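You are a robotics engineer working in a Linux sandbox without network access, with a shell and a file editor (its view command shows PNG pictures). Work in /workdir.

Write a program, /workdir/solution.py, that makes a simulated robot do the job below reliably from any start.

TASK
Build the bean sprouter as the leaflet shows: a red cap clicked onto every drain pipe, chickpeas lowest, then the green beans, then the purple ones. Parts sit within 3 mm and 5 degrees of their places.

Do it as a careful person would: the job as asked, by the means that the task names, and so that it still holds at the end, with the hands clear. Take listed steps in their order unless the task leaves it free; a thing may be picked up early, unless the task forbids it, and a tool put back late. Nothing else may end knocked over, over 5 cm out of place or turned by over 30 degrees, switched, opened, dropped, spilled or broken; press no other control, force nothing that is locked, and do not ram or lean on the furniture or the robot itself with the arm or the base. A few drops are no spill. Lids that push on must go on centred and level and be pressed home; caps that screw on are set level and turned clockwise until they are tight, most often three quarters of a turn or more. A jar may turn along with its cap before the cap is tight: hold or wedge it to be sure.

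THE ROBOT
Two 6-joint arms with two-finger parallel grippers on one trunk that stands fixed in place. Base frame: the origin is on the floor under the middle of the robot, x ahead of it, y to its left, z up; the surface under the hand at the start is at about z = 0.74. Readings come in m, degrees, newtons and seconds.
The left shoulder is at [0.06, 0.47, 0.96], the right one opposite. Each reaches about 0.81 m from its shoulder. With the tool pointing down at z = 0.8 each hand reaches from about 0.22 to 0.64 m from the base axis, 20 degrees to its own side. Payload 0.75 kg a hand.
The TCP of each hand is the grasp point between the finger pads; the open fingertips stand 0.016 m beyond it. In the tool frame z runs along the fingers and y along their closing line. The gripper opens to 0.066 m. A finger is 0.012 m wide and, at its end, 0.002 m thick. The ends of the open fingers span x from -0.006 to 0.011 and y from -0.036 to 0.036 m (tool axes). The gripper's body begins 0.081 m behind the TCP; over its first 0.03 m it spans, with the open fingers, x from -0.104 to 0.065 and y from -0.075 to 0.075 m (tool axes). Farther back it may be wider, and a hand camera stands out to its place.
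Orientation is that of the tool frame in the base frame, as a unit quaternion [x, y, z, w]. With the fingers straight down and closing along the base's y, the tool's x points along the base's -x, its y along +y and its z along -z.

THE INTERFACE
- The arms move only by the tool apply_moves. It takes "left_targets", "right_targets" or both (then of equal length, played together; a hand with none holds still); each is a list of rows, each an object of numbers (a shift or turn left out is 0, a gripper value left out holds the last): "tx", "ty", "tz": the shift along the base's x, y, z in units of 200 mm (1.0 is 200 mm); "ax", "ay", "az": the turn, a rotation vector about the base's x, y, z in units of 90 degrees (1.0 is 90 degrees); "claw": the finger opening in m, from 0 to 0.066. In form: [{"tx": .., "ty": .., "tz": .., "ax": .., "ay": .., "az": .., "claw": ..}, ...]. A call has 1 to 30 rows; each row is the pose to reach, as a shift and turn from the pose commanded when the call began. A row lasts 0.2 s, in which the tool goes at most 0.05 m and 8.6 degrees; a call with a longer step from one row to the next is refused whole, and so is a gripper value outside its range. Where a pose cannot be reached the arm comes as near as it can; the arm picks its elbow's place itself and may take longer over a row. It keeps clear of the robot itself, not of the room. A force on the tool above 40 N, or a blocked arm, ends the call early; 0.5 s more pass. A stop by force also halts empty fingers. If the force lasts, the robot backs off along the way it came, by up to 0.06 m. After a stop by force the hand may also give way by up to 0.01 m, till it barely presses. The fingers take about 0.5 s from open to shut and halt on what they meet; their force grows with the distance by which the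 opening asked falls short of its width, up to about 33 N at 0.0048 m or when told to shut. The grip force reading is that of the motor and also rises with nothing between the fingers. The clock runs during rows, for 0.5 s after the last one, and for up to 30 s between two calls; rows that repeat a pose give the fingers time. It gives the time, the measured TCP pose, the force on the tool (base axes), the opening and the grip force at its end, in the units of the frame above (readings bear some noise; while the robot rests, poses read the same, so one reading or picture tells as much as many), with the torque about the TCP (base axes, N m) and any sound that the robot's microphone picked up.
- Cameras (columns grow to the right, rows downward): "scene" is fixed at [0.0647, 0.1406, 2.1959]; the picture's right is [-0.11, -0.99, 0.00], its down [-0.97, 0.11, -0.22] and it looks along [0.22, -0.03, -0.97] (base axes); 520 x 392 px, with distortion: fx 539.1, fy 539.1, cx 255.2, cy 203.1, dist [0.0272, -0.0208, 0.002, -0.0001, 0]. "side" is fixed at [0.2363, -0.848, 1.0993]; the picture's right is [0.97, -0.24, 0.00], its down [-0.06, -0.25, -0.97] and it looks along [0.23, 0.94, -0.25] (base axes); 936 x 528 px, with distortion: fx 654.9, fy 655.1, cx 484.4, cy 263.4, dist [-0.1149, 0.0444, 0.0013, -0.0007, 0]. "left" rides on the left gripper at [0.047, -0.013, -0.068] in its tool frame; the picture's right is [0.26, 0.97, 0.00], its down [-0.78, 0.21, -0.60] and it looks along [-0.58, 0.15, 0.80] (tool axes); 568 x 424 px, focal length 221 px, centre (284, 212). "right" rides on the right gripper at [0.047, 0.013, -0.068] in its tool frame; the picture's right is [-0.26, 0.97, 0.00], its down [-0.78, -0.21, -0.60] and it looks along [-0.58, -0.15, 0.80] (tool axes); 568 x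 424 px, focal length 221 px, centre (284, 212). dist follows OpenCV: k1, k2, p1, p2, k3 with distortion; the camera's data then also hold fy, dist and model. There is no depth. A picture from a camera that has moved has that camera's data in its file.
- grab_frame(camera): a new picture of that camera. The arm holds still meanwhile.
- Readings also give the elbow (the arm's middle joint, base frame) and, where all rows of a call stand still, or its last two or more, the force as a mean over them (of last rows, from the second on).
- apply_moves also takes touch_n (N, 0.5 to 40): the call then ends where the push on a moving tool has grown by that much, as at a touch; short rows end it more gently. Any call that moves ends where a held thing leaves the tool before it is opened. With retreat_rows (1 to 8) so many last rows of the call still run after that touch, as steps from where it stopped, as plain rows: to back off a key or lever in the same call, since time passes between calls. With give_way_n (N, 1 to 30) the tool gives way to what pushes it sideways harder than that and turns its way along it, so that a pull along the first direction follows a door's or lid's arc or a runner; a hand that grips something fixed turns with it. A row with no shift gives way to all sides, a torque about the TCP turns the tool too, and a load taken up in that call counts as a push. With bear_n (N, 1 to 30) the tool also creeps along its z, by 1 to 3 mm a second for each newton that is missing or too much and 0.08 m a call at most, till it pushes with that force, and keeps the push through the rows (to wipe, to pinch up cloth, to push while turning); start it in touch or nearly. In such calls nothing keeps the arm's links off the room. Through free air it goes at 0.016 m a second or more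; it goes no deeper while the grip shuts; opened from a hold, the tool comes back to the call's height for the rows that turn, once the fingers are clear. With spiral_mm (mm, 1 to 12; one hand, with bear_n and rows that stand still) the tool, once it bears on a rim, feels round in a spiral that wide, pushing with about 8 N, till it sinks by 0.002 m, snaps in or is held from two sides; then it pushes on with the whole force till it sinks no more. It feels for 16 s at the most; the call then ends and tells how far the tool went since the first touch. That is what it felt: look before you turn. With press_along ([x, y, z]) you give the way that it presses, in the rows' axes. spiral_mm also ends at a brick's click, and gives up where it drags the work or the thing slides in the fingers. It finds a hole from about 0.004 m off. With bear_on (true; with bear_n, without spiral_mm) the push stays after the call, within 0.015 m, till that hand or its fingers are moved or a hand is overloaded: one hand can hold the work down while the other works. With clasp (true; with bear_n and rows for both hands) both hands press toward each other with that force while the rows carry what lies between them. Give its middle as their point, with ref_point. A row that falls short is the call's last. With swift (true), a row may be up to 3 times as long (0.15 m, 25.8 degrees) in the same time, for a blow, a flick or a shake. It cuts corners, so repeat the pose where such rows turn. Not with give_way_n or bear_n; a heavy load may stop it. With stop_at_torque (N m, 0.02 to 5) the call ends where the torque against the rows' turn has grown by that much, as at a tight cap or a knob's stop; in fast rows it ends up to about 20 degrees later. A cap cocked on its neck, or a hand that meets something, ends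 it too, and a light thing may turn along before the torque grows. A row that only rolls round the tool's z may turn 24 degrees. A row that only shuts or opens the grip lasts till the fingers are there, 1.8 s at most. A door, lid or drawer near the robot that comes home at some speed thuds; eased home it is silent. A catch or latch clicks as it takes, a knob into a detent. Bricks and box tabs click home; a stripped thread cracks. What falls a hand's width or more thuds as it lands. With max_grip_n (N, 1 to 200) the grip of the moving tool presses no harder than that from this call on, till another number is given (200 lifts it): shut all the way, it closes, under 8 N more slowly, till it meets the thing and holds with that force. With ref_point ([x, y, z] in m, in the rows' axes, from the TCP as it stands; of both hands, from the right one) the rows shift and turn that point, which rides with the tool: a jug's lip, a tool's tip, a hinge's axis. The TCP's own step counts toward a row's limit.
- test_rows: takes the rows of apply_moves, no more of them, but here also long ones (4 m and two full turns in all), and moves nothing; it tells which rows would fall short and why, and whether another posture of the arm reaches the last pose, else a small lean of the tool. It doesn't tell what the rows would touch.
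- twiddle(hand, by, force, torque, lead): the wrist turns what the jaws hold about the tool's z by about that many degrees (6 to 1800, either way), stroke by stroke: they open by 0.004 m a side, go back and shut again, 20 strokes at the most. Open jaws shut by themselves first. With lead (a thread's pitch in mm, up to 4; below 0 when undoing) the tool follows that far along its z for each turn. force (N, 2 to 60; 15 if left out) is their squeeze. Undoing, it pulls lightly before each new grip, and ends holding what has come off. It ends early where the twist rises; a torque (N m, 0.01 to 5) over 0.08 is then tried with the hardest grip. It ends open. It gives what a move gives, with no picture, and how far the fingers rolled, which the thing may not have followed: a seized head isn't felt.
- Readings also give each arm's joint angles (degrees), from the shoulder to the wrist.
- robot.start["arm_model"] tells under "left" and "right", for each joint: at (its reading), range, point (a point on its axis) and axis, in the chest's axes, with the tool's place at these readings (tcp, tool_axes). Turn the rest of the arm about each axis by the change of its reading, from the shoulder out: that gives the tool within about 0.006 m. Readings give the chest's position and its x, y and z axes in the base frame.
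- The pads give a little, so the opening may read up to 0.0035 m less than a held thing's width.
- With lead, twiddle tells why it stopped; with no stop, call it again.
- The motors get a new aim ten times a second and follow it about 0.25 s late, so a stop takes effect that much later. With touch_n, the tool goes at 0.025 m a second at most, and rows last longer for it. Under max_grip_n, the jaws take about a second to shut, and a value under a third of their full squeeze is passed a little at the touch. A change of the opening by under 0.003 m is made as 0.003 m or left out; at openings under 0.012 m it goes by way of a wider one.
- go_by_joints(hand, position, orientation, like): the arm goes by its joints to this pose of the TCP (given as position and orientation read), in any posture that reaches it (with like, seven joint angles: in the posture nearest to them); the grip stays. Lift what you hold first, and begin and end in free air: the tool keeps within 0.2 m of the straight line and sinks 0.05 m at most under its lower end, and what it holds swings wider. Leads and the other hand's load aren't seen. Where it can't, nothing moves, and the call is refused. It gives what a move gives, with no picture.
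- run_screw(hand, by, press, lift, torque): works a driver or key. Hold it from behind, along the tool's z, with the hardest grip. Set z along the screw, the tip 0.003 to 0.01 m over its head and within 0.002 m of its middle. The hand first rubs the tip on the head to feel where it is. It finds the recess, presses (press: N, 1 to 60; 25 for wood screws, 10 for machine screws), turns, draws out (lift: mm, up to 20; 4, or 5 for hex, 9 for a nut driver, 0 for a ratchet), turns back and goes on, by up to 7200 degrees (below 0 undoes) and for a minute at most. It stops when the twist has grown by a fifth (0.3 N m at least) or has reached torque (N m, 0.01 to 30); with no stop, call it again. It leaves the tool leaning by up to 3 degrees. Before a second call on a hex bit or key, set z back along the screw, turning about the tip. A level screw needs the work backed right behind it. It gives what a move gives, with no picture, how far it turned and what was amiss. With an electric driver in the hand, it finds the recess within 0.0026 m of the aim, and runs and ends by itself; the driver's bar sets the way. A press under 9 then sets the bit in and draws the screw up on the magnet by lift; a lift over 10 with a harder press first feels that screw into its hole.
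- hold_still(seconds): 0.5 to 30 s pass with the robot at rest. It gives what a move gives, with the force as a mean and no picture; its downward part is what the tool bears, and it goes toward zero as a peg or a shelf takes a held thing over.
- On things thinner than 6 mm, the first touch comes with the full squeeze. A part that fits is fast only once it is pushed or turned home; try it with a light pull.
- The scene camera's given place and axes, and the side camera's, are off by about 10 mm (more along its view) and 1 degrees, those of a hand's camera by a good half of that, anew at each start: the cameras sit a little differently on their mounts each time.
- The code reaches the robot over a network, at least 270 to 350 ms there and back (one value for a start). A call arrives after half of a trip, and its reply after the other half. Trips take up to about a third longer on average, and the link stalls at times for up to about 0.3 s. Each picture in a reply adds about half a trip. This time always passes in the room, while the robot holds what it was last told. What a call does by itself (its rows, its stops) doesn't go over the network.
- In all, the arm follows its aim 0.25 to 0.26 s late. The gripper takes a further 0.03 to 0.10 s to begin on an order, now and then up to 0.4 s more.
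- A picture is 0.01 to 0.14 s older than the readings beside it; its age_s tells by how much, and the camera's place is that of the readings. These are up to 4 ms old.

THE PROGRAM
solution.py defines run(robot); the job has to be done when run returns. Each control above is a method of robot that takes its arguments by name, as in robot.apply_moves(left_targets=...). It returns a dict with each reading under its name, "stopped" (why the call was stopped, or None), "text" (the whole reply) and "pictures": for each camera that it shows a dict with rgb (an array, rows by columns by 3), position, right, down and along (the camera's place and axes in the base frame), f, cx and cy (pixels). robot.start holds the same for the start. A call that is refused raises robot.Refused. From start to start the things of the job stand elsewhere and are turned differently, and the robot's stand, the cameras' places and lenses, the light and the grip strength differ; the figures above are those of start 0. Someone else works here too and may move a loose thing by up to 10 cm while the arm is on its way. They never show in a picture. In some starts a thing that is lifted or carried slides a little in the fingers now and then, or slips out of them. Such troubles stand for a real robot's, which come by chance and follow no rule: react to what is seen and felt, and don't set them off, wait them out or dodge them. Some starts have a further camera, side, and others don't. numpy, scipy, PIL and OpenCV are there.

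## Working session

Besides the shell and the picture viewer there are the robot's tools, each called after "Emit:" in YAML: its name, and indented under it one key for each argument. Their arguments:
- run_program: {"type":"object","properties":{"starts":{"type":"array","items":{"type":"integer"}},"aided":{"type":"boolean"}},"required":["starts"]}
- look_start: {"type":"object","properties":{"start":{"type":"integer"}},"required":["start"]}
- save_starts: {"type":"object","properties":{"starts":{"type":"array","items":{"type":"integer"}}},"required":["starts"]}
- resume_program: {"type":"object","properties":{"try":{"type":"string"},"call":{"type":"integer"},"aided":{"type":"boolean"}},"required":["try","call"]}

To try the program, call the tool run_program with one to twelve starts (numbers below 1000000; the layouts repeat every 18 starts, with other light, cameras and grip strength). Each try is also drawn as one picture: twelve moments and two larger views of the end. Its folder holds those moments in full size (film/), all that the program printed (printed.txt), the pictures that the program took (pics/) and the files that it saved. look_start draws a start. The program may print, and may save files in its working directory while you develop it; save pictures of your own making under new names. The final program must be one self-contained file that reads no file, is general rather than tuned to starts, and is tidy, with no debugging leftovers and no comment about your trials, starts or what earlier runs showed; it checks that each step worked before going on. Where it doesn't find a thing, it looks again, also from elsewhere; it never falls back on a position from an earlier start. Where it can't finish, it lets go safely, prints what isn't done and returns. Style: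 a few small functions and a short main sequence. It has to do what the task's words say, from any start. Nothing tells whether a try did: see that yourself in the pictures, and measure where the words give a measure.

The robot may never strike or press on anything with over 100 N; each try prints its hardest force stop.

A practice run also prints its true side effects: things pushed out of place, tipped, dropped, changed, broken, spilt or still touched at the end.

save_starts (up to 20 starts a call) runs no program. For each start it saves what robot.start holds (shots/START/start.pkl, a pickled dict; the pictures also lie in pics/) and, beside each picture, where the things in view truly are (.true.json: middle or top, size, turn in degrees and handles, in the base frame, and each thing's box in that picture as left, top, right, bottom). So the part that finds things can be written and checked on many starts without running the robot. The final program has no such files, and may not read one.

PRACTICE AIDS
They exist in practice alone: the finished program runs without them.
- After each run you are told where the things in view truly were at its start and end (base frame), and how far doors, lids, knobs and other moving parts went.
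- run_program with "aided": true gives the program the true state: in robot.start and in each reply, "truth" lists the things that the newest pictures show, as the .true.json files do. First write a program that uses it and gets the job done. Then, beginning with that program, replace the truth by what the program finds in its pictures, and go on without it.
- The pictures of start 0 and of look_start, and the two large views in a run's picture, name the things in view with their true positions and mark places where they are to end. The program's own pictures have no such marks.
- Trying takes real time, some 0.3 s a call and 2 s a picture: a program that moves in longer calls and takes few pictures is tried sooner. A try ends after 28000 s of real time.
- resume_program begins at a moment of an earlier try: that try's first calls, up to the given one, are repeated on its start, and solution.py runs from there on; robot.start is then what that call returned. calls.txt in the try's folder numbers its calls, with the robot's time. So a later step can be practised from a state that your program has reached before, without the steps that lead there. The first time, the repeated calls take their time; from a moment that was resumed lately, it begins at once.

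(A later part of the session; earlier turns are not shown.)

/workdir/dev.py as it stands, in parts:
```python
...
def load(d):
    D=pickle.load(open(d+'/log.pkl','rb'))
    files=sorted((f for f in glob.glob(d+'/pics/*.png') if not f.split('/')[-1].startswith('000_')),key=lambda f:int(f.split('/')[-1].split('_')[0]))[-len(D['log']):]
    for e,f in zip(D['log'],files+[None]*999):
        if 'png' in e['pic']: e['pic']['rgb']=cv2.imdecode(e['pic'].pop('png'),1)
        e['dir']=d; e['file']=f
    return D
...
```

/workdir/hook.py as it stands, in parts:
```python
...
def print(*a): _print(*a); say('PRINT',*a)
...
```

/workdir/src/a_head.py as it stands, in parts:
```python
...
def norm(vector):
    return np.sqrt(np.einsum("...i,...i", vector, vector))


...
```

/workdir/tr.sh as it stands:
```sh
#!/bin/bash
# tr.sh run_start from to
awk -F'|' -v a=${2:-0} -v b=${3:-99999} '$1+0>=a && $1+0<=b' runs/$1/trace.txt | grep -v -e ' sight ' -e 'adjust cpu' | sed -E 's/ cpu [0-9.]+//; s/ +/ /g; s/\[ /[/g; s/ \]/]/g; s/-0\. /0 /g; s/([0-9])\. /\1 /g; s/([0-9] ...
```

```bash
cd /workdir && cat src/h_hand.py src/e_arm.py
```

```text
# ---------------------------------------------------------------- picking and placing

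@dataclass
class Grip:
    """Where a part is pinched (r, z), how far from the fingertips, and how thick it is there, in mm."""
    r: float
    z: float
    pad: float
    width: float
    play: float


WALL, HUB = Grip(54.5, 32, 12, 3, 24), Grip(0, 23, 6, 30, 14)
KNOB, SIDES = Grip(0, 29, 8, 26, 16), Grip(0, 16, 7, 18, 12)
GRIPS = {**dict.fromkeys(BOWLS, WALL), **dict.fromkeys(SIEVES, HUB), "lid": KNOB, "cap": SIDES}
SNUG = 0.55
TILTS = 0, 10, -10, 20, -20, 28, -28, 35, -35, 42, -42, 47


def hold(tilt, pad):
    """The tool's pose for pinching a point some way from the fingertips."""
    return downward(tilt) @ shift((pad * MM - TIP) * Z)


def grasps(part):
    """Sets of tool poses that hold the part in one way each, with that way's cost."""
    grip, lying = GRIPS[part.kind], part.lying
    if part.kind == "cap" and part.lean > 30 * DEG:
        middle, pad = (13, 4.5) if lying else (10, 6)
        frames = part.frame @ shift(middle * MM * Z) @ spin(Y, -part.lean) @ ring(4 if lying else 24)
        sets = frames[:, None] if lying else [frames]
    else:
        frames, pad = part.frame @ ring(36) @ shift(np.array([0, grip.r, grip.z]) * MM), grip.pad
        sets = [frames @ side for side in ring(2 if grip.r else 1)]
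    yield from ((frames @ hold(tilt, pad), (tilt / 35) ** 2) for tilt in TILTS for frames in sets)
    for askew in (0, 22, 45, 68) if part.kind == "cap" and lying else ():
        for off in flat_grid((-4, -4), (5, 5), 4).reshape(-1, 3):
            aside, cost = spin(Z, askew * DEG) @ shift(off * MM), 1 + 1.3 * (askew > 0) + norm(off) / 8
            yield from ((frames @ aside @ hold(tilt, pad), cost) for frames in sets for tilt in (0, 20, -20))


def opening(held, share=1.0):
    """How far the fingers open for a part, given in the tool's frame; a cap may be pinched any way round."""
    grip, across = GRIPS[held.kind], abs(held.axis[1]) * (held.kind == "cap")
    return (grip.width * np.sqrt(1.001 - across ** 2) + held.shape.height * across + share * grip.play) * MM


def plan_landing(arm, bench, held, berths, costs, skip=None, limit=WORST):
    """The least cost and the tool's pose for setting a held part into one of the berths."""
    points, room = hand_points(opening(held, SNUG))
    return choose(arm, bench, berths @ inv(held.frame), costs, (points, room / 2), skip, limit=limit)


def plan_grasp(bench, part, berths, costs, limit=WORST):
    """The cost, arm and tool's pose for taking a part so that it can go into one of the berths."""
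    best = WORST, None, None
    for arm in sorted(bench.arms, key=lambda arm: arm.reach(part.foot)):
        for poses, cost in grasps(part) if arm.reach(part.foot) < 0.85 else ():
            if cost < limit:
                held = part.moved(inv(poses[0]))
                cost, pose = choose(arm, bench, poses, cost, hand_points(opening(held)), part, limit=limit)
            if cost < limit:
                cost += plan_landing(arm, bench, held, berths, costs, part, limit - cost)[0]
            if cost < limit:
                limit, best = cost, (cost, arm, pose)
    return best


def gripping(arm):
    return arm.held is not None and 0.2 * GRIPS[arm.held.kind].width < arm.width / MM < GRIPS[arm.held.kind].width + 9


def fit_held(view, guess, spread):
    if guess.kind == "cap":
        return fit_cap(view, cap_edge(view, guess.middle), guess, np.r_[[spread] * 3, [spread / 0.02] * 2])[0]
    return fit_round(view, guess, (spread, spread, spread / 0.06))


def measure_held(arm, view, doubt):
    """Finds how the part sits in the fingers, where it may have slid; gives it as it stands in the room."""
    guess = arm.held.moved(arm.pose)
    fit, slid = fit_held(view, guess, doubt), fit_held(view, guess, 3 * doubt)
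    if fit.quality < FAIR or slid.quality > fit.quality + (0.25 if guess.kind == "cap" else 0.03):
        fit = slid
    if fit.quality < FAIR or not gripping(arm):
        raise Failed(f"the {guess.kind} is not in the hand")
    arm.held = fit.moved(inv(arm.pose))
    return fit


def pinch(arm, bench, part, pose):
    """Checks from above that the part is still there and takes hold of it with the tool at the pose."""
    arm.claw, planned = OPEN, replace(part)
    travel(arm, bench, shift(LIFT * Z) @ pose)
    if not refit(arm, bench, part, 3 * MM, 3 * DEG):
        raise Failed(f"the {part.kind} has moved")
    if angle(part.axis, planned.axis) > 20 * DEG:
        raise Turned(f"the {part.kind} has turned")
    arm.claw, pose = opening(planned.moved(inv(pose))), planned.onto(part) @ pose
    arm.slide(shift(0.02 * Z) @ pose)
    arm.settle(shift(0.02 * Z) @ pose, 2.5 * MM)
    arm.slide(pose, 6 * MM)
    if origin(arm.pose)[2] > origin(pose)[2] + 5 * MM:
        bench.snags.extend(carry(pose, TIP * Z + np.outer([0.5, -0.5], Y) * arm.claw))
        raise Failed(f"the fingers do not get down to the {part.kind}")
    arm.settle(shift(-1.5 * MM * Z) @ pose, 1.5 * MM)
    arm.grip(0.0)
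    arm.held, arm.source = part.moved(inv(arm.pose)), arm.pose
    bench.loose.remove(part)


def pick(arm, bench, part, pose):
    pinch(arm, bench, part, pose)
    arm.slide(shift(LIFT * Z) @ arm.pose)
    measure_held(arm, arm.look(), 3 * MM)


def hover(arm, bench, berths, costs, height):
    """Brings the held part to a height over one of the berths; gives that berth and the tool's pose for it."""
    pose = plan_landing(arm, bench, arm.held, berths, costs, limit=np.inf)[1]
    if pose is None:
        raise Failed(f"no room to set the {arm.held.kind} down")
    travel(arm, bench, shift(LIFT * Z) @ pose)
    arm.slide(shift(height * Z) @ pose)
    return arm.held.moved(pose), pose


def aligned(arm, pose, berth):
    """The tool's pose near the given one that puts the part, as it is now held, into the berth."""
    return arm.held.moved(pose).onto(berth) @ pose


def release(arm, bench, share=1.0):
    """Opens the fingers and draws them up; gives the part where it should now be."""
    part, wide, arm.held = arm.held.moved(arm.pose), opening(arm.held, share), None
    bench.loose.append(part)
    arm.grip(wide)
    arm.slide(shift(LIFT * Z) @ arm.pose)
    return part


def drag(bench, part, site):
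    """Slides a part that is too heavy to lift at arm's length over the table to a site."""
    way, plans = shift(np.outer([0.3, 0.65, 1], site - part.foot)), []
    for arm in bench.arms:
        for poses, cost in grasps(part):
            hand = hand_points(opening(part.moved(inv(poses[0]))))
            cost += np.max([strain(arm, move @ poses) + bench.crowding(move @ poses, hand, part) for move in way], 0)
            plans.append((*choose(arm, bench, poses, cost, hand, part), arm))
    _, pose, arm = min(plans, key=lambda plan: plan[0])
    if pose is None:
        raise Failed(f"no way to take the {part.kind}")
    pinch(arm, bench, part, pose)
    goal = part.onto(Part(part.kind, site, Z)) @ arm.pose
    arm.slide(shift((part.foot[2] - site[2] + 4 * MM) * Z) @ goal, learn=False)
    arm.slide(goal, learn=False)
    return arm, release(arm, bench)


# ---------------------------------------------------------------- the arms

UPPER, KINK, FOREARM, HAND = 0.30594, 11.31 * DEG, 0.3, 0.2
TIP, OPEN = 0.016, 0.066
SURE, UNSURE = 0.012, 0.03
LOWEST = np.array([-150, -98, 26, -170, 12, -170]) * DEG
HIGHEST = np.array([150, 66, 170, 170, 123, 170]) * DEG
STIFFNESS = np.array([5.5, 5.5, 5.5, 2.4, 2.4, 2.4]) / DEG


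def forearm(heading, shoulder, elbow):
    """The wrist's pose from the shoulder, with x along the forearm."""
    return (spin(Z, heading) @ spin(Y, shoulder + KINK - np.pi / 2) @ shift(UPPER * X)
            @ spin(Y, elbow - KINK) @ shift(FOREARM * X))


def forward(joints):
    """Tool poses from the shoulder for joint angles."""
    heading, shoulder, elbow, roll, pitch, twist = np.moveaxis(joints, -1, 0)
    return (forearm(heading, shoulder, elbow) @ spin(X, roll) @ spin(Y, pitch) @ spin(X, twist)
            @ spin(Y, np.pi / 2) @ shift(HAND * Z))


def backward(pose):
    """Joint angles for tool poses from the shoulder; out of reach, the elbow passes its limit."""
    x, y, z = np.moveaxis(origin(pose) - HAND * pose[..., :3, 2], -1, 0)
    bend = np.arccos(np.clip((x * x + y * y + z * z - UPPER ** 2 - FOREARM ** 2) / (2 * UPPER * FOREARM), -1, 0.98))
    shoulder = np.arctan2(np.hypot(x, y), z) - np.arctan2(FOREARM * np.sin(bend), UPPER + FOREARM * np.cos(bend))
    arm = np.arctan2(y, x), shoulder - KINK, bend + KINK
    m = np.swapaxes(forearm(*arm), -1, -2)[..., :3, :3] @ (pose @ spin(Y, -np.pi / 2))[..., :3, :3]
    return np.stack(arm + (np.arctan2(m[..., 1, 0], -m[..., 2, 0]), np.arccos(np.clip(m[..., 0, 0], -1, 1)),
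                           np.arctan2(m[..., 0, 1], m[..., 0, 2])), -1)


def slack(joints):
    """How far the joints stay from their limits."""
    return np.minimum(joints - LOWEST, HIGHEST - joints).min(-1)


def softness(joints):
    """How far the joints sag below their commands, and how far friction holds them back."""
    load = 1.03 * np.sin(joints[..., 1:2] + KINK) + 0.85 * np.sin(joints[..., 1:2] + joints[..., 2:3])
    load = load * np.eye(6)[1]
    return (load + [0, 0, 0.35, 0, 0, 0]) * DEG, (0.48 * load + [0.11, 0.48, 0.36, 0.1, 0.2, 0.15]) * DEG


def between(start, end, count):
    """Poses on the straight way from one to another."""
    share = np.arange(1, count + 1)[:, None] / count
    poses = turn(share * rotvec(end @ inv(start))) @ start
    poses[:, :3, 3] = origin(start) + share * (origin(end) - origin(start))
    return poses


class Arm:
    """One arm. Its `flaws` are the errors of its joints' zeros, camera mount and footing,
    and `doubt` is the room it leaves for not knowing them well.
    `held` is the part in its fingers, in the tool's frame, and `source` is the tool's pose as it took that part."""

    def __init__(self, robot, side):
        self.robot, self.side = robot, side
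        self.sign = 1 if side == "left" else -1
        self.shoulder = np.round(robot.start["chest position"], 3) + robot.start["arm_model"][side]["point"][1]
        self.home = backward(shift([-0.04, -0.27 * self.sign, 0.09]) @ spin(Z, -95 * DEG * self.sign) @ spin(Y, np.pi))
        self.flaws, self.lag, self.doubt = np.zeros(15), np.zeros(6), UNSURE
        self.claw, self.held, self.source = OPEN, None, None
        self.parked = self.snapped = False
        self.read(robot.start)
        self.aim = self.joints.copy()
        picture = robot.start["pictures"][side]
        self.mount = inv(shift(self.shoulder) @ forward(self.joints)) @ camera_pose(picture)
        self.views = [View(picture, self.camera(self.joints))] * 2

    def read(self, reply):
        turned = turn(Rotation.from_quat(reply[self.side + "_orientation"]).as_rotvec())
        self.joints = backward(shift(reply[self.side + "_position"] - self.shoulder) @ turned)
        self.width = reply[self.side + "_gripper_width"]
        self.reply = reply

    def tool(self, joints, flaws=None):
        flaws = self.flaws if flaws is None else flaws
        return shift(self.shoulder + flaws[12:]) @ forward(joints + flaws[:6])

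    def lens(self, flaws):
        return shift(flaws[6:9]) @ self.mount @ turn(flaws[9:12])

    def camera(self, joints, flaws=None):
        return self.tool(joints, flaws) @ self.lens(self.flaws if flaws is None else flaws)

    def solve(self, pose):
        return backward(shift(-self.shoulder - self.flaws[12:]) @ pose) - self.flaws[:6]

    @property
    def pose(self):
        return self.tool(self.joints)

    def reach(self, points):
        """How far the points are from the shoulder, seen from above."""
        return norm((points - self.shoulder)[..., :2])

    def look(self):
        """A new picture; it is also kept to know what the open or the holding fingers cover."""
        picture = self.robot.grab_frame(camera=self.side)["pictures"][self.side]
        view = View(picture, self.camera(self.joints), self.joints)
        if self.held or self.claw == OPEN:
            self.views[bool(self.held)] = view
        return view

    def play(self, aims, **options):
        """Commands the joint angles one after the other; tells whether nothing stopped the arm."""
        rows = []
        for start, end in zip(np.r_[[self.aim], aims], aims):
            poses = forward(np.linspace(start, end, 11))
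            steps = inv(poses[:-1]) @ poses[1:]
            stride = 0.025 if self.held else 0.045
            count = int(10 * max(norm(origin(steps)).max() / stride, norm(rotvec(steps)).max() / (8 * DEG))) + 1
            rows.extend(np.linspace(start, end, count + 1)[1:])
        self.parked = False
        for batch in np.array_split(rows, len(rows) // 22 + 1):
            start, poses = forward(self.aim), forward(batch)
            moves = np.c_[(origin(poses) - origin(start)) / 0.2, rotvec(poses @ inv(start)) / (90 * DEG)]
            targets = [dict(zip(("tx", "ty", "tz", "ax", "ay", "az"), move), claw=float(self.claw))
                       for move in moves.tolist()]
            self.read(self.robot.apply_moves(**{self.side + "_targets": targets}, **options))
            self.snapped |= "snap" in str(self.reply.get("heard"))
            self.aim = self.joints.copy() if self.reply["stopped"] else batch[-1]
            if self.reply["stopped"]:
                return False
        return True

    def follow(self, path, learn=True):
        """Goes along a path of joint angles, leading each joint by what its friction holds back."""
        sag, friction = softness(path)
        way = np.clip(np.diff(np.r_[[self.joints], path], axis=0) * max(len(path), 4) / (0.2 * DEG), -1, 1)
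        aims = path - sag - self.lag
        led = aims + way * friction
        if not self.play(np.r_[led, [led[-1], led[-1], aims[-1]]]):
            raise Failed(f"the {self.side} arm was stopped: {self.reply['stopped']}")
        if learn:
            self.lag = self.lag + 0.5 * (self.joints - path[-1]) * (abs(way[-1]) == 1)

    def slide(self, goal, step=0.012, learn=True):
        """Goes straight to a pose."""
        way = inv(self.pose) @ goal
        count = int(max(norm(origin(way)) / step, norm(rotvec(way)) / (5 * DEG))) + 1
        path = self.solve(between(self.pose, goal, count))
        if slack(path).min() < min(slack(self.joints), 0) - 3 * DEG:
            raise Failed("the way is out of reach")
        self.follow(path, learn)

    def settle(self, goal, within):
        """Corrects the tool's pose until it rests near the goal; its height matters less."""
        for _ in range(5):
            miss = norm((origin(self.pose) - origin(goal)) * [1, 1, 0.6]), norm(rotvec(inv(goal) @ self.pose)) * 0.06
            if max(miss) < within:
                return
            self.slide(goal)

    def nestle(self, goal, wobble, turns=5):
        """Goes slowly to a pose while the wrist circles, in the end ever more narrowly."""
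        share = np.linspace(0, 1, 8 * turns + 1)[1:, None]
        path = self.joints + np.minimum(share / 0.7, 1) * (self.solve(goal) - self.joints)
        width = wobble * np.minimum(share * 10, 2 - 2 * share).clip(0, 1)
        path[:, 3:5] += width * np.sin(2 * np.pi * turns * share + [0, 1.6])
        self.follow(path, learn=False)
        self.lag = self.lag + np.clip((self.joints - path[-1]) / 2, -0.15 * DEG, 0.15 * DEG)

    def short_of(self, spot):
        """The shift that would bring the held part to a spot without lifting it."""
        return np.minimum(spot - carry(self.pose, self.held.foot), [np.inf, np.inf, 0])

    def swung(self, spot):
        """The pose in which the held part is at a spot, moved sideways by the wrist, which has the least friction."""
        steps, way = 1e-6 * np.eye(6)[3:5], self.short_of(spot)
        moves = (self.tool(self.joints + steps) - self.pose)[:, :2] @ np.r_[self.held.foot, 1]
        return shift(way * Z) @ self.tool(self.joints + way[:2] @ inv(moves) @ steps)

    def press(self, goal, forces):
        """Pushes straight down at a pose with one force after the other, until there is a click."""
        joints = self.solve(goal)
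        levers = (forward(joints + 1e-6 * np.eye(6)) - forward(joints))[:, 2, 3] / 1e-6
        sag, friction = softness(joints)
        for force in forces:
            if self.snapped:
                return
            lead = -levers * force / STIFFNESS - np.clip(levers / 0.05, -1, 1) * friction
            self.play(joints - sag - self.lag + np.outer([0.3, 0.5, 0.7, 0.85, 1, 1, 1, 0.5, 0], lead))

    def grip(self, opening):
        self.claw = opening
        self.play(np.array([self.aim] * 4))

    def park(self):
        """Swings the empty hand back over the robot, out of the scene camera's view."""
        pose = forward(self.home)
        like = np.insert(self.home * [-self.sign, 1, 1, -self.sign, 1, -self.sign], 2, 0) / DEG
        self.read(self.robot.go_by_joints(
            hand=self.side, position=(self.shoulder + origin(pose)).tolist(),
            orientation=Rotation.from_matrix(pose[:3, :3]).as_quat().tolist(), like=like.tolist()))
        self.aim, self.lag, self.parked = self.home, np.zeros(6), True
```

```bash
cd /workdir && cat > t94.py <<'E'
import pickle,sys,numpy as np,glob
np.set_printoptions(linewidth=200,suppress=True,precision=1)
if len(sys.argv)>2:
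    D=pickle.load(open('runs/%s/log.pkl'%sys.argv[1],'rb'))
    for c in D['calls']:
        if int(sys.argv[2])<=c['n']<=int(sys.argv[3]):
            side='left' if 'left_targets' in c['kw'] else 'right'
            print(c['n'],c['stack'][-6:-1],np.array(c['r'][side+'_position'])*1000,c['r'][side+'_force'],c['r'][side+'_gripper_width'])
else:
    for f in sorted(glob.glob('runs/%s*/log.pkl'%sys.argv[1])):
        D=pickle.load(open(f,'rb')); out=[]
        for c in D['calls']:
            side='left' if 'left_targets' in c['kw'] else 'right'
            F=np.linalg.norm(c['r'][side+'_force'])
            if F>15: out.append('%d:%s:%.0f'%(c['n'],'/'.join(x for x in c['stack'] if x in('pinch','settle','grip','press','nestle','release','set_aside','drag','centre','push_on','travel','press_home')),F))
        print(f[5:18],' '.join(out))
E
python3 t94.py 036_start222 158 170; python3 t94.py 036; python3 t94.py 034;  python3 t94.py 033
```

```text
159 ['pick', 'pinch', 'slide', 'follow', 'play'] [306.3 342.8 790.4] [0.2, -0.2, -0.7] 0.03
160 ['pinch', 'settle', 'slide', 'follow', 'play'] [307.2 342.6 791.2] [2.3, -0.7, 0.5] 0.03
161 ['pinch', 'settle', 'slide', 'follow', 'play'] [304.1 345.6 789.9] [0.3, 0.2, -0.6] 0.03
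162 ['pick', 'pinch', 'slide', 'follow', 'play'] [305.8 341.2 772.1] [-4.0, 1.7, 6.8] 0.03
163 ['pinch', 'settle', 'slide', 'follow', 'play'] [306.8 340.1 772. ] [-3.8, 2.5, 10.1] 0.0297
164 ['pinch', 'settle', 'slide', 'follow', 'play'] [307.  340.4 771.9] [-6.8, -0.3, 17.9] 0.0302
165 ['pinch', 'settle', 'slide', 'follow', 'play'] [307.2 340.4 771.9] [-9.0, 0.1, 22.6] 0.0302
166 ['pinch', 'settle', 'slide', 'follow', 'play'] [307.3 340.2 771.9] [-8.9, 2.2, 23.5] 0.03
167 ['pinch', 'settle', 'slide', 'follow', 'play'] [307.7 340.4 771.8] [-7.0, 1.5, 24.6] 0.0297
168 ['relay', 'pick', 'pinch', 'grip', 'play'] [308.1 340.3 771.9] [-3.2, 0.9, 5.9] 0.0168
169 ['relay', 'pick', 'slide', 'follow', 'play'] [304.7 347.8 825. ] [1.6, -1.1, -0.3] 0.0168
036_start217/ 
036_start221/ 
036_start222/ 164:pinch/settle:19 165:pinch/settle:24 166:pinch/settle:25 167:pinch/settle:26
036_start224/ 
036_start228/ 
036_start229/ 
036_start231/ 
036_start232/ 
036_start233/ 
036_start242/ 
036_start246/ 
036_start250/ 
034_start158/ 
034_start162/ 
034_start163/ 
034_start164/ 
033_start158/ 
033_start159/ 
033_start160/ 122::18 123::16
033_start161/ 
```

```bash
cd /workdir && cat > t95.py <<'E'
import pickle,sys,numpy as np,glob,collections
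np.set_printoptions(linewidth=200,suppress=True,precision=1)
R=collections.defaultdict(list); big=[]
for f in sorted(glob.glob('runs/03[1-6]*/log.pkl')):
    D=pickle.load(open(f,'rb'))
    for c in D['calls']:
        if c['name']!='apply_moves': continue
        side='left' if 'left_targets' in c['kw'] else 'right'
        F=c['r'][side+'_force']
        k='/'.join(x for x in c['stack'] if x in('pinch','settle','grip','press','nestle','release','set_aside','drag','centre','push_on','travel','press_home','lower_in','hover'))
        R[k].append(F[2])
        if 'settle' in k and F[2]>7: big.append((f[5:18],c['n'],k,F))
for k,v in R.items(): print('%-30s'%k,len(v),np.percentile(v,[0,1,50,90,99,100]))
for b in big: print(b)
E
python3 t95.py
```

```text
travel                         4713 [-3.8 -2.6 -0.4  0.9  2.1  5.1]
                               1372 [-3.5 -2.8 -0.3  1.2  2.1 17.3]
drag/pinch/travel              48 [-1.9 -1.7 -0.5  0.2  0.9  0.9]
drag/pinch                     88 [-2.  -1.7 -0.3  0.5  0.7  1. ]
drag/pinch/grip                43 [-1.1 -1.1  0.   1.3  3.   3.3]
drag                           99 [-5.3 -4.3  0.   2.8  7.9 11.9]
drag/release/grip              43 [-1.4 -1.4 -0.1  0.5  0.9  0.9]
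drag/release                   43 [-2.5 -2.2 -0.5  0.2  0.6  0.7]
pinch/travel                   801 [-2.8 -2.  -0.5  0.4  1.7  2.4]
pinch                          1326 [-2.2 -1.9 -0.5  0.2  1.3 15. ]
pinch/settle                   411 [-2.5 -1.9 -0.4  4.2 14.7 24.6]
pinch/grip                     660 [-1.7 -1.   0.1  0.9  5.7 13.1]
lower_in/hover/travel          411 [-4.8 -4.2 -1.3  0.1  0.9  1.6]
lower_in/hover                 301 [-4.5 -3.6 -1.   0.2  1.1  1.4]
lower_in/settle                449 [-4.4 -3.3 -1.1  0.1  3.3  8.3]
lower_in/nestle                600 [-3.5 -2.2  0.3  6.  12.2 16.3]
centre/nestle                  1276 [-4.1 -3.2 -0.7  2.1 11.9 21.8]
release/grip                   449 [-2.6 -1.9 -0.3  0.6  2.8  9.4]
release                        449 [-3.1 -2.7 -0.4  1.   1.9  2.6]
set_aside/hover/travel         344 [-2.7 -2.1 -0.3  1.   1.9  2.1]
set_aside/hover                196 [-2.6 -2.  -0.5  0.2 12.  19.9]
set_aside                      392 [-2.2 -2.  -0.3  1.5 25.5 28.4]
set_aside/release/grip         195 [-1.9 -1.7 -0.4  0.4  3.4 19.4]
set_aside/release              195 [-2.3 -2.1 -0.6  0.1  0.7  0.8]
push_on/hover/travel           265 [-3.3 -2.8 -0.7  0.6  1.7  2.3]
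push_on/hover                  151 [-2.3 -2.  -0.4  0.7  1.7  2.1]
push_on                        301 [-2.6 -2.2 -0.6  0.6  2.7  4. ]
push_on/press                  261 [-2.9 -2.6  0.   3.7  5.7  6.3]
press_home/travel              12 [-1.9 -1.8 -0.6  0.9  1.4  1.4]
press_home/settle              31 [-2.2 -2.1 -0.8  0.4  0.6  0.6]
press_home                     24 [-2.1 -2.1 -0.6  2.4  5.4  5.8]
press_home/press               12 [-2.4 -2.3 -0.8  3.3  4.7  4.8]
drag/pinch/settle              30 [-1.4 -1.3 -0.2  0.6  0.9  1. ]
grip                           48 [-1.8 -1.6 -0.2  1.   8.2 10.4]
push_on/travel                 2 [-1.3 -1.3  0.1  1.2  1.5  1.5]
('031_start144/', 427, 'pinch/settle', [-1.6, 1.7, 10.0])
('031_start144/', 428, 'pinch/settle', [-2.9, 0.8, 11.9])
('031_start144/', 429, 'pinch/settle', [-0.9, -0.8, 8.7])
('031_start146/', 261, 'pinch/settle', [1.2, 0.1, 7.4])
('032_start140/', 530, 'lower_in/settle', [1.8, 2.3, 8.3])
('032_start140/', 585, 'lower_in/settle', [1.7, 4.3, 7.8])
('032_start143/', 150, 'pinch/settle', [-5.4, -0.6, 7.6])
('032_start143/', 151, 'pinch/settle', [-9.8, -2.0, 11.4])
('032_start143/', 152, 'pinch/settle', [-9.8, -1.2, 9.6])
('032_start150/', 452, 'pinch/settle', [-2.8, -1.2, 8.2])
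('032_start150/', 453, 'pinch/settle', [-3.8, -3.3, 10.5])
('032_start150/', 454, 'pinch/settle', [-3.8, 0.6, 13.6])
('032_start150/', 455, 'pinch/settle', [-0.3, -1.2, 14.8])
('032_start153/', 139, 'pinch/settle', [-0.4, -2.5, 7.4])
('032_start153/', 140, 'pinch/settle', [-2.4, -4.4, 8.4])
('036_start222/', 163, 'pinch/settle', [-3.8, 2.5, 10.1])
('036_start222/', 164, 'pinch/settle', [-6.8, -0.3, 17.9])
('036_start222/', 165, 'pinch/settle', [-9.0, 0.1, 22.6])
('036_start222/', 166, 'pinch/settle', [-8.9, 2.2, 23.5])
('036_start222/', 167, 'pinch/settle', [-7.0, 1.5, 24.6])
('036_start224/', 90, 'pinch/settle', [-0.6, -2.0, 8.1])
('036_start224/', 92, 'pinch/settle', [0.3, -1.4, 9.1])
('036_start224/', 93, 'pinch/settle', [0.2, 0.3, 9.3])
('036_start224/', 218, 'pinch/settle', [-1.3, -0.5, 8.8])
('036_start224/', 283, 'pinch/settle', [-3.5, -2.6, 8.3])
('036_start224/', 284, 'pinch/settle', [-2.7, -1.1, 7.6])
('036_start224/', 285, 'pinch/settle', [-3.1, -0.5, 10.8])
('036_start224/', 286, 'pinch/settle', [-4.6, -2.4, 9.9])
```

```bash
cd /workdir && sed -i "s/if 'settle' in k and F\[2\]>7/if F[2]>11 and 'settle' not in k/" t95.py && python3 t95.py | tail -n +32 | cut -c1-100; ./tr.sh 036_start224 75 100; ./tr.sh 036_start224 275 292
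```

```text
press_home/press               12 [-2.4 -2.3 -0.8  3.3  4.7  4.8]
drag/pinch/settle              30 [-1.4 -1.3 -0.2  0.6  0.9  1. ]
grip                           48 [-1.8 -1.6 -0.2  1.   8.2 10.4]
push_on/travel                 2 [-1.3 -1.3  0.1  1.2  1.5  1.5]
('031_start131/', 70, 'drag', [-2.4, -2.4, 11.9])
('031_start140/', 122, 'set_aside/hover', [-0.5, 3.6, 19.9])
('031_start140/', 124, 'set_aside', [-0.6, 4.0, 26.4])
('031_start140/', 125, 'set_aside', [-0.8, 3.1, 26.1])
('031_start140/', 126, 'set_aside/release/grip', [-2.0, 5.0, 19.4])
('031_start140/', 170, 'pinch', [-4.5, 3.3, 15.0])
('032_start140/', 123, 'set_aside/hover', [-4.0, 2.7, 19.8])
('032_start140/', 125, 'set_aside', [-2.1, 4.4, 26.7])
('032_start140/', 126, 'set_aside', [2.6, 4.8, 28.4])
('032_start140/', 127, 'set_aside/release/grip', [2.4, 2.3, 18.0])
('032_start140/', 160, 'set_aside/hover', [-4.4, 1.8, 11.6])
('032_start140/', 162, 'set_aside', [-3.7, 3.3, 20.1])
('032_start140/', 163, 'set_aside', [-9.5, 4.6, 25.4])
('032_start140/', 531, 'lower_in/nestle', [-1.4, -1.0, 14.4])
('032_start140/', 532, 'lower_in/nestle', [-1.8, -2.8, 12.2])
('032_start140/', 535, 'centre/nestle', [-2.4, -0.8, 16.6])
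('032_start140/', 537, 'centre/nestle', [-3.5, -1.5, 17.3])
('032_start140/', 538, 'centre/nestle', [-0.2, -4.3, 21.8])
('032_start140/', 539, 'centre/nestle', [0.1, 3.5, 11.4])
('032_start140/', 540, 'centre/nestle', [-0.4, 2.4, 12.6])
('032_start140/', 586, 'lower_in/nestle', [-6.1, -3.7, 14.6])
('032_start140/', 587, 'lower_in/nestle', [-5.6, -5.2, 12.2])
('032_start140/', 590, 'centre/nestle', [-2.0, 2.7, 20.5])
('032_start140/', 591, 'centre/nestle', [-3.2, 0.9, 14.9])
('032_start140/', 635, 'lower_in/nestle', [-3.1, -2.1, 16.3])
('032_start140/', 638, 'centre/nestle', [-0.1, 0.6, 14.1])
('032_start140/', 640, 'centre/nestle', [0.4, 0.2, 12.0])
('032_start140/', 685, 'lower_in/nestle', [-5.3, -2.3, 12.5])
('032_start140/', 691, 'centre/nestle', [-4.5, 0.4, 12.2])
('032_start140/', 692, 'centre/nestle', [-0.3, 0.7, 12.0])
('032_start140/', 693, 'centre/nestle', [0.8, 8.3, 11.2])
('032_start140/', 694, 'centre/nestle', [-0.4, 1.9, 11.8])
('032_start140/', 755, 'centre/nestle', [-0.1, 2.8, 12.9])
('032_start140/', 799, 'lower_in/nestle', [-4.1, -1.6, 15.4])
('032_start140/', 848, 'lower_in/nestle', [-4.9, -1.3, 15.1])
('032_start140/', 854, 'centre/nestle', [-2.0, 3.5, 17.7])
('032_start140/', 855, 'centre/nestle', [-1.9, -1.0, 15.9])
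('032_start143/', 153, 'pinch/grip', [-8.3, -1.9, 11.8])
('032_start150/', 456, 'pinch/grip', [-1.0, -0.6, 13.1])
('032_start157/', 529, 'centre/nestle', [5.6, -3.8, 11.1])
('033_start160/', 122, '', [-2.5, -5.9, 17.3])
('033_start160/', 123, '', [-1.4, -7.0, 14.2])
('036_start221/', 399, 'pinch', [-3.8, 5.6, 11.8])
('036_start246/', 271, 'centre/nestle', [-0.1, -2.7, 11.1])
75 release (([376.8, 46.6, 741.3]), [], 'F', [-2.2, 3.5, 1.3])
77 refit left True base [378 44 761] lean 2.7 q 0.56 err [-2.2 2.1 -1.3] tilt 0 moved [0.3 -3.3 -3.1] 
77 DONE base real 300
81 refit right True cap [348 -127 761] lean 90.0 q 0.89 err [-1.5 0.8 0] tilt 90 moved [6.7 8.8 9] 
83 refit right True cap [340 -276 761] lean 89.9 q 0.98 err [-2 1.1 0.4] tilt 90 moved [7.8 -5.4 9.3] 
83 plan cap 2.44 right tilt 28
83 plan cap 7.00 None None
86 refit right True cap [341 -279 761] lean 89.9 q 1.00 err [-0.7 -1.7 0.1] tilt 90 moved [1.2 -2.8 -0.2] 
87 settle 0 [-1.5 -0.3 -0.8] [0 0.3 -0.1]
93 settle 5 [1.5 0.6 1.6] [0.2 -0.4 -0.3]
94 grip 0.00 16.80
96 held cap [340 -279 821] lean 99.8 q 0.68 err [0.1 -1.6 1.6] tilt 88 shift [1.2 -1.5 -1.1] [-3.9 -2.3 9.3] w 16.80
100 held cap [462 -355 771] lean 14.7 q 0.57 err [-1.8 1.8 1.4] tilt 4 shift [0.5 0.4 -0.9] [0.4 -0.6 -1.1] w 16.80
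277 refit right True cap [365 -297 761] lean 89.9 q 0.97 err [-2.1 0.8 0.4] tilt 89 moved [-3.5 11.9 9.4] 
277 plan cap 1.47 right tilt 28
277 plan cap 7.00 None None
279 refit right True cap [366 -296 761] lean 89.9 q 0.98 err [-1.3 1.9 0.3] tilt 89 moved [1 1.1 -0.1] 
280 settle 0 [0.6 -0.9 -0.9] [-0.2 0 -0.2]
286 settle 5 [1 0.3 2.2] [0.2 -0.3 0.1]
287 grip 0.00 16.80
289 held cap [368 -296 819] lean 86.8 q 0.76 err [-1 1.9 2.6] tilt 87 shift [1.2 2 -1.6] [1.4 0.9 -2.5] w 16.80
```

```bash
cd /workdir && for s in 217 221 222 224 228 229 231 232 233 242 246 250; do echo "== $s"; awk '/DONE base/{f=1;next} /STEP tier/{f=0} f' runs/036_start$s/trace.txt | grep -e refit -e plan -e release -e PRINT | sed -E 's/ cpu [0-9.]+//; s/ +/ /g; s/\[ /[/g; s/ \]/]/g; s/array//g' | cut -c1-120; done
```

```text
== 217
164|418 refit right True cap [282. -204. 761.] lean 89.9 q 0.82 err [-1.2 2.3 0.1] tilt 90 moved [-10.9 -2.6 9.1] 
168|428 refit left True cap [282. 306. 761.] lean 90.0 q 0.96 err [-11.3 2.9 0.3] tilt 90 moved [-8.3 8.2 9.3] 
170|432 refit left True cap [285. 376. 761.] lean 90.0 q 0.88 err [-12.3 1.7 0.2] tilt 90 moved [-1.1 -12.7 9.2] 
170|432 plan cap 1.49 left tilt 28
170|432 plan cap 7.00 None None
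173|441 refit left True cap [283. 306. 761.] lean 90.0 q 0.97 err [-9.8 3.4 0.1] tilt 90 moved [1.5 0.6 -0.3] 
187|472 release (([440. , 491.3, 744.1]), ([123.3, 439.1, 4.1]), 'F', [-2.6, -0.3, 2.1])
189|476 refit left True cap [439. 491. 752.] lean 0.0 q 1.00 err [-13.5 1.4 0.1] tilt 0 moved [-1.5 0.1 -4.] 
189|476 plan cap 2.36 left tilt 28
189|476 plan cap 7.00 None None
192|486 refit left True cap [289. 375. 761.] lean 89.9 q 0.98 err [-12.1 1.8 0.2] tilt 89 moved [4.2 -0.9 -0.] 
207|521 release (([370. , 491.9, 744.2]), ([53.3, 439.7, 4.2]), 'F', [-1.9, 3.2, 5.4])
209|526 refit left True cap [368. 492. 752.] lean 0.0 q 0.99 err [-13. 1. 0.1] tilt 0 moved [-2. 0.1 -4.1] 
209|526 plan cap 1.40 right tilt 28
209|526 plan cap 7.00 None None
213|537 refit right True cap [281. -205. 761.] lean 90.0 q 0.99 err [-1.9 1.4 0.2] tilt 90 moved [21.4 8.4 0.1] 
213|537 PRINT Trouble with the cap: the cap has turned.
== 221
80|206 refit left True cap [304. 254. 749.] lean 90.0 q 0.82 err [-2.4 -3.4 -0.1] tilt 89 moved [-8.3 9.7 8.9] 
85|220 refit right True cap [289. -361. 761.] lean 90.0 q 0.97 err [-10.3 -6.8 0.3] tilt 90 moved [10.3 -2.6 9.3] 
== 222
149|391 refit left True cap [299. 347. 761.] lean 90.0 q 0.87 err [-2.8 3.5 -0.1] tilt 90 moved [12.6 2. 8.9] 
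153|404 refit right True cap [314. -410. 761.] lean 90.2 q 0.96 err [-8. 0.1 0.4] tilt 90 moved [-10.8 5.6 9.4] 
153|404 plan cap 3.10 left tilt 28
153|404 plan cap 7.00 None None
158|419 refit left True cap [298. 347. 761.] lean 90.0 q 0.85 err [-3.7 2.7 0.1] tilt 90 moved [-0.9 -1. 0.2] 
178|461 release (([494.9, 390.4, 743.]), ([159.8, 406.3, 3.]), 'F', [0.0, -1.1, -0.4])
180|466 refit left True cap [496. 394. 752.] lean 0.0 q 0.99 err [-4. 0.8 0.1] tilt 0 moved [1.1 3.4 -2.9] 
180|466 plan cap 1.76 right tilt 28
180|466 plan cap 7.00 None None
186|481 refit right True cap [314. -410. 761.] lean 89.9 q 1.00 err [-7.9 -0.3 0.2] tilt 90 moved [0.2 -0.3 -0.3] 
199|512 release (([337.5, -289.9, 754.2]), ([2.4, -274.1, 14.2]), 'F', [-0.5, -2.1, -0.2])
201|516 refit right True cap [340. -290. 764.] lean 0.2 q 0.91 err [-7.2 -0.4 0.3] tilt 0 moved [2.3 -0.5 -1.9] 
== 224
81|212 refit right True cap [348. -127. 761.] lean 90.0 q 0.89 err [-1.5 0.8 0.] tilt 90 moved [6.7 8.8 9.] 
83|218 refit right True cap [340. -276. 761.] lean 89.9 q 0.98 err [-2. 1.1 0.4] tilt 90 moved [7.8 -5.4 9.3] 
83|218 plan cap 2.44 right tilt 28
83|218 plan cap 7.00 None None
86|227 refit right True cap [341. -279. 761.] lean 89.9 q 1.00 err [-0.7 -1.7 0.1] tilt 90 moved [1.2 -2.8 -0.2] 
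104|268 release (([465. , -358.2, 742.7]), ([86.6, -403.2, 2.7]), 'F', [-1.1, 0.5, 0.3])
106|272 refit right True cap [467. -357. 752.] lean 0.1 q 0.94 err [-1.4 2. 0.3] tilt 0 moved [1.6 1.2 -2.4] 
106|272 plan cap 4.81 right tilt 20
106|272 plan cap 0.34 right tilt 0
108|281 refit right True cap [351. -130. 761.] lean 90.0 q 0.94 err [-1. 0.7 0.2] tilt 89 moved [3.4 -3.1 0.1] 
121|311 release (([362.4, -288.1, 763.5]), ([-16. , -333.1, 23.5]), 'F', [-2.8, -1.0, 7.4])
123|313 refit right True cap [365. -298. 761.] lean 90.0 q 0.87 err [-1.7 0. 0.1] tilt 89 moved [-0.2 1.7 -2.3] 
== 228
81|205 refit left True cap [296. 227. 761.] lean 90.0 q 0.97 err [1.6 -0.5 -0.1] tilt 90 moved [-4.5 -9.3 9.] 
81|205 plan cap 1.80 left tilt 28
81|205 plan cap 7.00 None None
84|215 refit left True cap [296. 228. 761.] lean 90.0 q 1.00 err [2. 0.1 0.] tilt 90 moved [0.4 0.6 0.1] 
97|245 release (([469.2, 386.2, 742.6]), ([131.7, 398.7, 2.6]), 'F', [-1.8, -1.0, 0.3])
99|250 refit left True cap [469. 387. 752.] lean 0.0 q 0.99 err [3.2 1.7 0.1] tilt 0 moved [0. 0.5 -2.5] 
== 229
92|232 refit right True cap [294. -103. 761.] lean 90.1 q 0.96 err [-0.7 -1.4 -0.] tilt 90 moved [8.2 -4. 9.] 
94|237 refit right True cap [297. -251. 761.] lean 89.9 q 0.98 err [-0.1 -0.8 0.3] tilt 90 moved [1.6 -9.1 9.3] 
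94|237 plan cap 1.63 right tilt 28
94|237 plan cap 7.00 None None
97|247 refit right True cap [297. -252. 761.] lean 90.0 q 1.00 err [0.1 -2. 0.1] tilt 90 moved [0.2 -1.2 -0.2] 
110|279 release (([490.7, -365.7, 741.5]), ([155. , -402.6, 1.5]), 'F', [-0.6, 0.5, 0.0])
113|286 refit right True cap [492. -366. 752.] lean 0.1 q 0.97 err [-0.4 1.7 0.1] tilt 0 moved [0.9 -0.6 -1.4] 
113|286 plan cap 3.29 right tilt 28
113|286 plan cap 7.00 None None
115|293 refit right True cap [296. -99. 761.] lean 90.0 q 0.95 err [-1.3 -1.1 0.1] tilt 89 moved [1.4 4.2 0.1] 
131|328 release (([383.5, -367.7, 743.1]), ([47.8, -404.6, 3.1]), 'F', [-1.6, 0.5, -0.4])
133|332 refit right True cap [384. -369. 752.] lean 0.0 q 0.96 err [-1.3 1. 0.1] tilt 0 moved [0.1 -1.3 -2.9] 
== 231
81|206 refit left True cap [288. 262. 761.] lean 89.9 q 0.96 err [5.7 -5.1 0.3] tilt 90 moved [6.7 -7.1 9.3] 
81|206 plan cap 5.26 left tilt 10
81|206 plan cap 0.63 left tilt 0
84|218 refit left True cap [288. 262. 761.] lean 89.9 q 0.90 err [6.2 -5.4 0.1] tilt 90 moved [0.4 -0.3 -0.2] 
96|245 release (([476. , 459.1, 750.4]), ([140.3, 424.4, 10.4]), 'F', [2.9, 0.5, 1.1])
98|248 refit left True cap [471. 469. 749.] lean 90.0 q 0.90 err [7.3 -7.7 -0.1] tilt 89 moved [-4.6 -1.8 -1.6] 
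== 232
87|221 refit left True cap [291. 436. 761.] lean 89.9 q 0.85 err [5.9 -4. -0.3] tilt 86 moved [-10.1 3.7 8.7] 
92|234 refit right True cap [288. -129. 761.] lean 89.9 q 0.90 err [0.9 -2.2 -0.3] tilt 90 moved [-11.4 -3.4 8.7] 
94|239 refit right True cap [287. -279. 761.] lean 90.0 q 0.94 err [-0.4 -2.9 0.2] tilt 90 moved [-9. 8.5 9.2] 
94|239 plan cap 7.00 None None
94|239 plan cap 1.91 left tilt 0
99|254 refit left True cap [291. 436. 761.] lean 89.9 q 0.84 err [6. -4.1 -0.5] tilt 86 moved [0.1 -0.1 -0.2] 
111|281 release (([492. , 366.4, 763.2]), ([166.4, 317.9, 23.2]), 'F', [3.4, -0.3, 0.7])
113|285 refit left True cap [500. 377. 761.] lean 90.0 q 0.88 err [5.1 -5.1 -0.1] tilt 89 moved [-0.5 2.1 -2.3] 
113|285 plan cap 3.32 right tilt 28
113|285 plan cap 7.00 None None
118|300 refit right True cap [287. -279. 761.] lean 90.0 q 1.00 err [-0.1 -2.9 0.] tilt 90 moved [0.2 0. -0.1] 
132|332 release (([470.9, -351.4, 742.5]), ([145.2, -399.9, 2.5]), 'F', [-1.5, -1.6, 1.4])
135|339 refit right True cap [470. -351. 752.] lean 0.0 q 0.98 err [-0.5 -3.8 0.2] tilt 0 moved [-0.4 0.7 -2.3] 
== 233
80|203 refit left True cap [292. 235. 761.] lean 89.9 q 0.99 err [-0.5 1.8 0.2] tilt 90 moved [12.4 -4.3 9.2] 
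82|208 refit left True cap [291. 332. 761.] lean 90.0 q 1.00 err [-1.2 1.7 0.1] tilt 90 moved [-6.3 5.8 9.1] 
== 242
84|216 refit right True cap [338. -278. 761.] lean 89.8 q 1.00 err [-4.5 -1.2 0.2] tilt 90 moved [6.2 -3.6 9.1] 
86|221 refit right True cap [346. -129. 761.] lean 90.0 q 0.91 err [-3.4 -0.7 -0.1] tilt 90 moved [5.3 11.4 8.9] 
86|221 plan cap 2.18 right tilt 28
86|221 plan cap 7.00 None None
88|229 refit right True cap [338. -279. 761.] lean 90.0 q 1.00 err [-3.9 -1.6 0.1] tilt 90 moved [0.5 -0.5 -0.1] 
101|261 release (([470.3, -363.3, 743.8]), ([85.4, -407.8, 3.8]), 'F', [-0.6, 1.0, 0.0])
103|264 refit right True cap [471. -364. 752.] lean 0.1 q 0.92 err [-5.1 -1.2 0.2] tilt 0 moved [0.5 -0.9 -3.6] 
103|264 plan cap 4.80 right tilt 20
103|264 plan cap 0.38 right tilt 0
105|274 refit right True cap [346. -129. 761.] lean 90.0 q 0.95 err [-3.5 -0.8 0.1] tilt 90 moved [-0. -0.1 0.2] 
117|302 release (([361.4, -288.6, 761.5]), ([-23.6, -333.1, 21.5]), 'F', [-1.1, -1.2, -0.5])
119|304 refit right True cap [361. -300. 761.] lean 90.0 q 0.89 err [-4.4 -0.9 -0.1] tilt 89 moved [-3.9 0.3 -0.6] 
== 246
152|395 refit left True cap [295. 230. 761.] lean 89.9 q 0.99 err [0.7 1.7 0.1] tilt 90 moved [-4. -11.1 9.1] 
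152|395 plan cap 1.83 left tilt 28
152|395 plan cap 7.00 None None
155|406 refit left True cap [295. 230. 761.] lean 90.0 q 0.99 err [0.7 1.7 0.1] tilt 90 moved [-0.1 0. -0.] 
168|436 release (([471.3, 391.9, 743.]), ([136.5, 403.5, 3.]), 'F', [0.0, 0.2, 1.0])
170|440 refit left True cap [470. 391. 752.] lean 0.0 q 0.98 err [0.6 3.2 0.1] tilt 0 moved [-1.7 -0.8 -2.9] 
== 250
79|204 refit left True cap [293. 442. 750.] lean 90.0 q 0.83 err [7.5 1.5 -11.5] tilt 86 moved [-5.8 5.2 9.5] 
83|215 refit right True cap [285. -129. 761.] lean 90.0 q 0.82 err [-2.5 -1.5 -0.1] tilt 90 moved [-12.5 -3.6 8.9] 
85|220 refit right True cap [283. -277. 761.] lean 90.1 q 0.99 err [-3.5 -1.4 0.1] tilt 90 moved [-9.5 9.2 9.1] 
85|220 plan cap 2.28 right tilt 28
85|220 plan cap 7.00 None None
87|226 refit right True cap [284. -277. 761.] lean 90.0 q 1.00 err [-3.5 -1.3 0.1] tilt 90 moved [0. 0.1 0.] 
100|256 release (([465.9, -346.8, 743.3]), ([146.8, -398.3, 3.3]), 'F', [1.6, -0.9, -0.5])
102|261 refit right True cap [465. -348. 752.] lean 0.0 q 0.96 err [-3.6 -1.1 0.2] tilt 0 moved [-0.5 -1.3 -3.1] 
```

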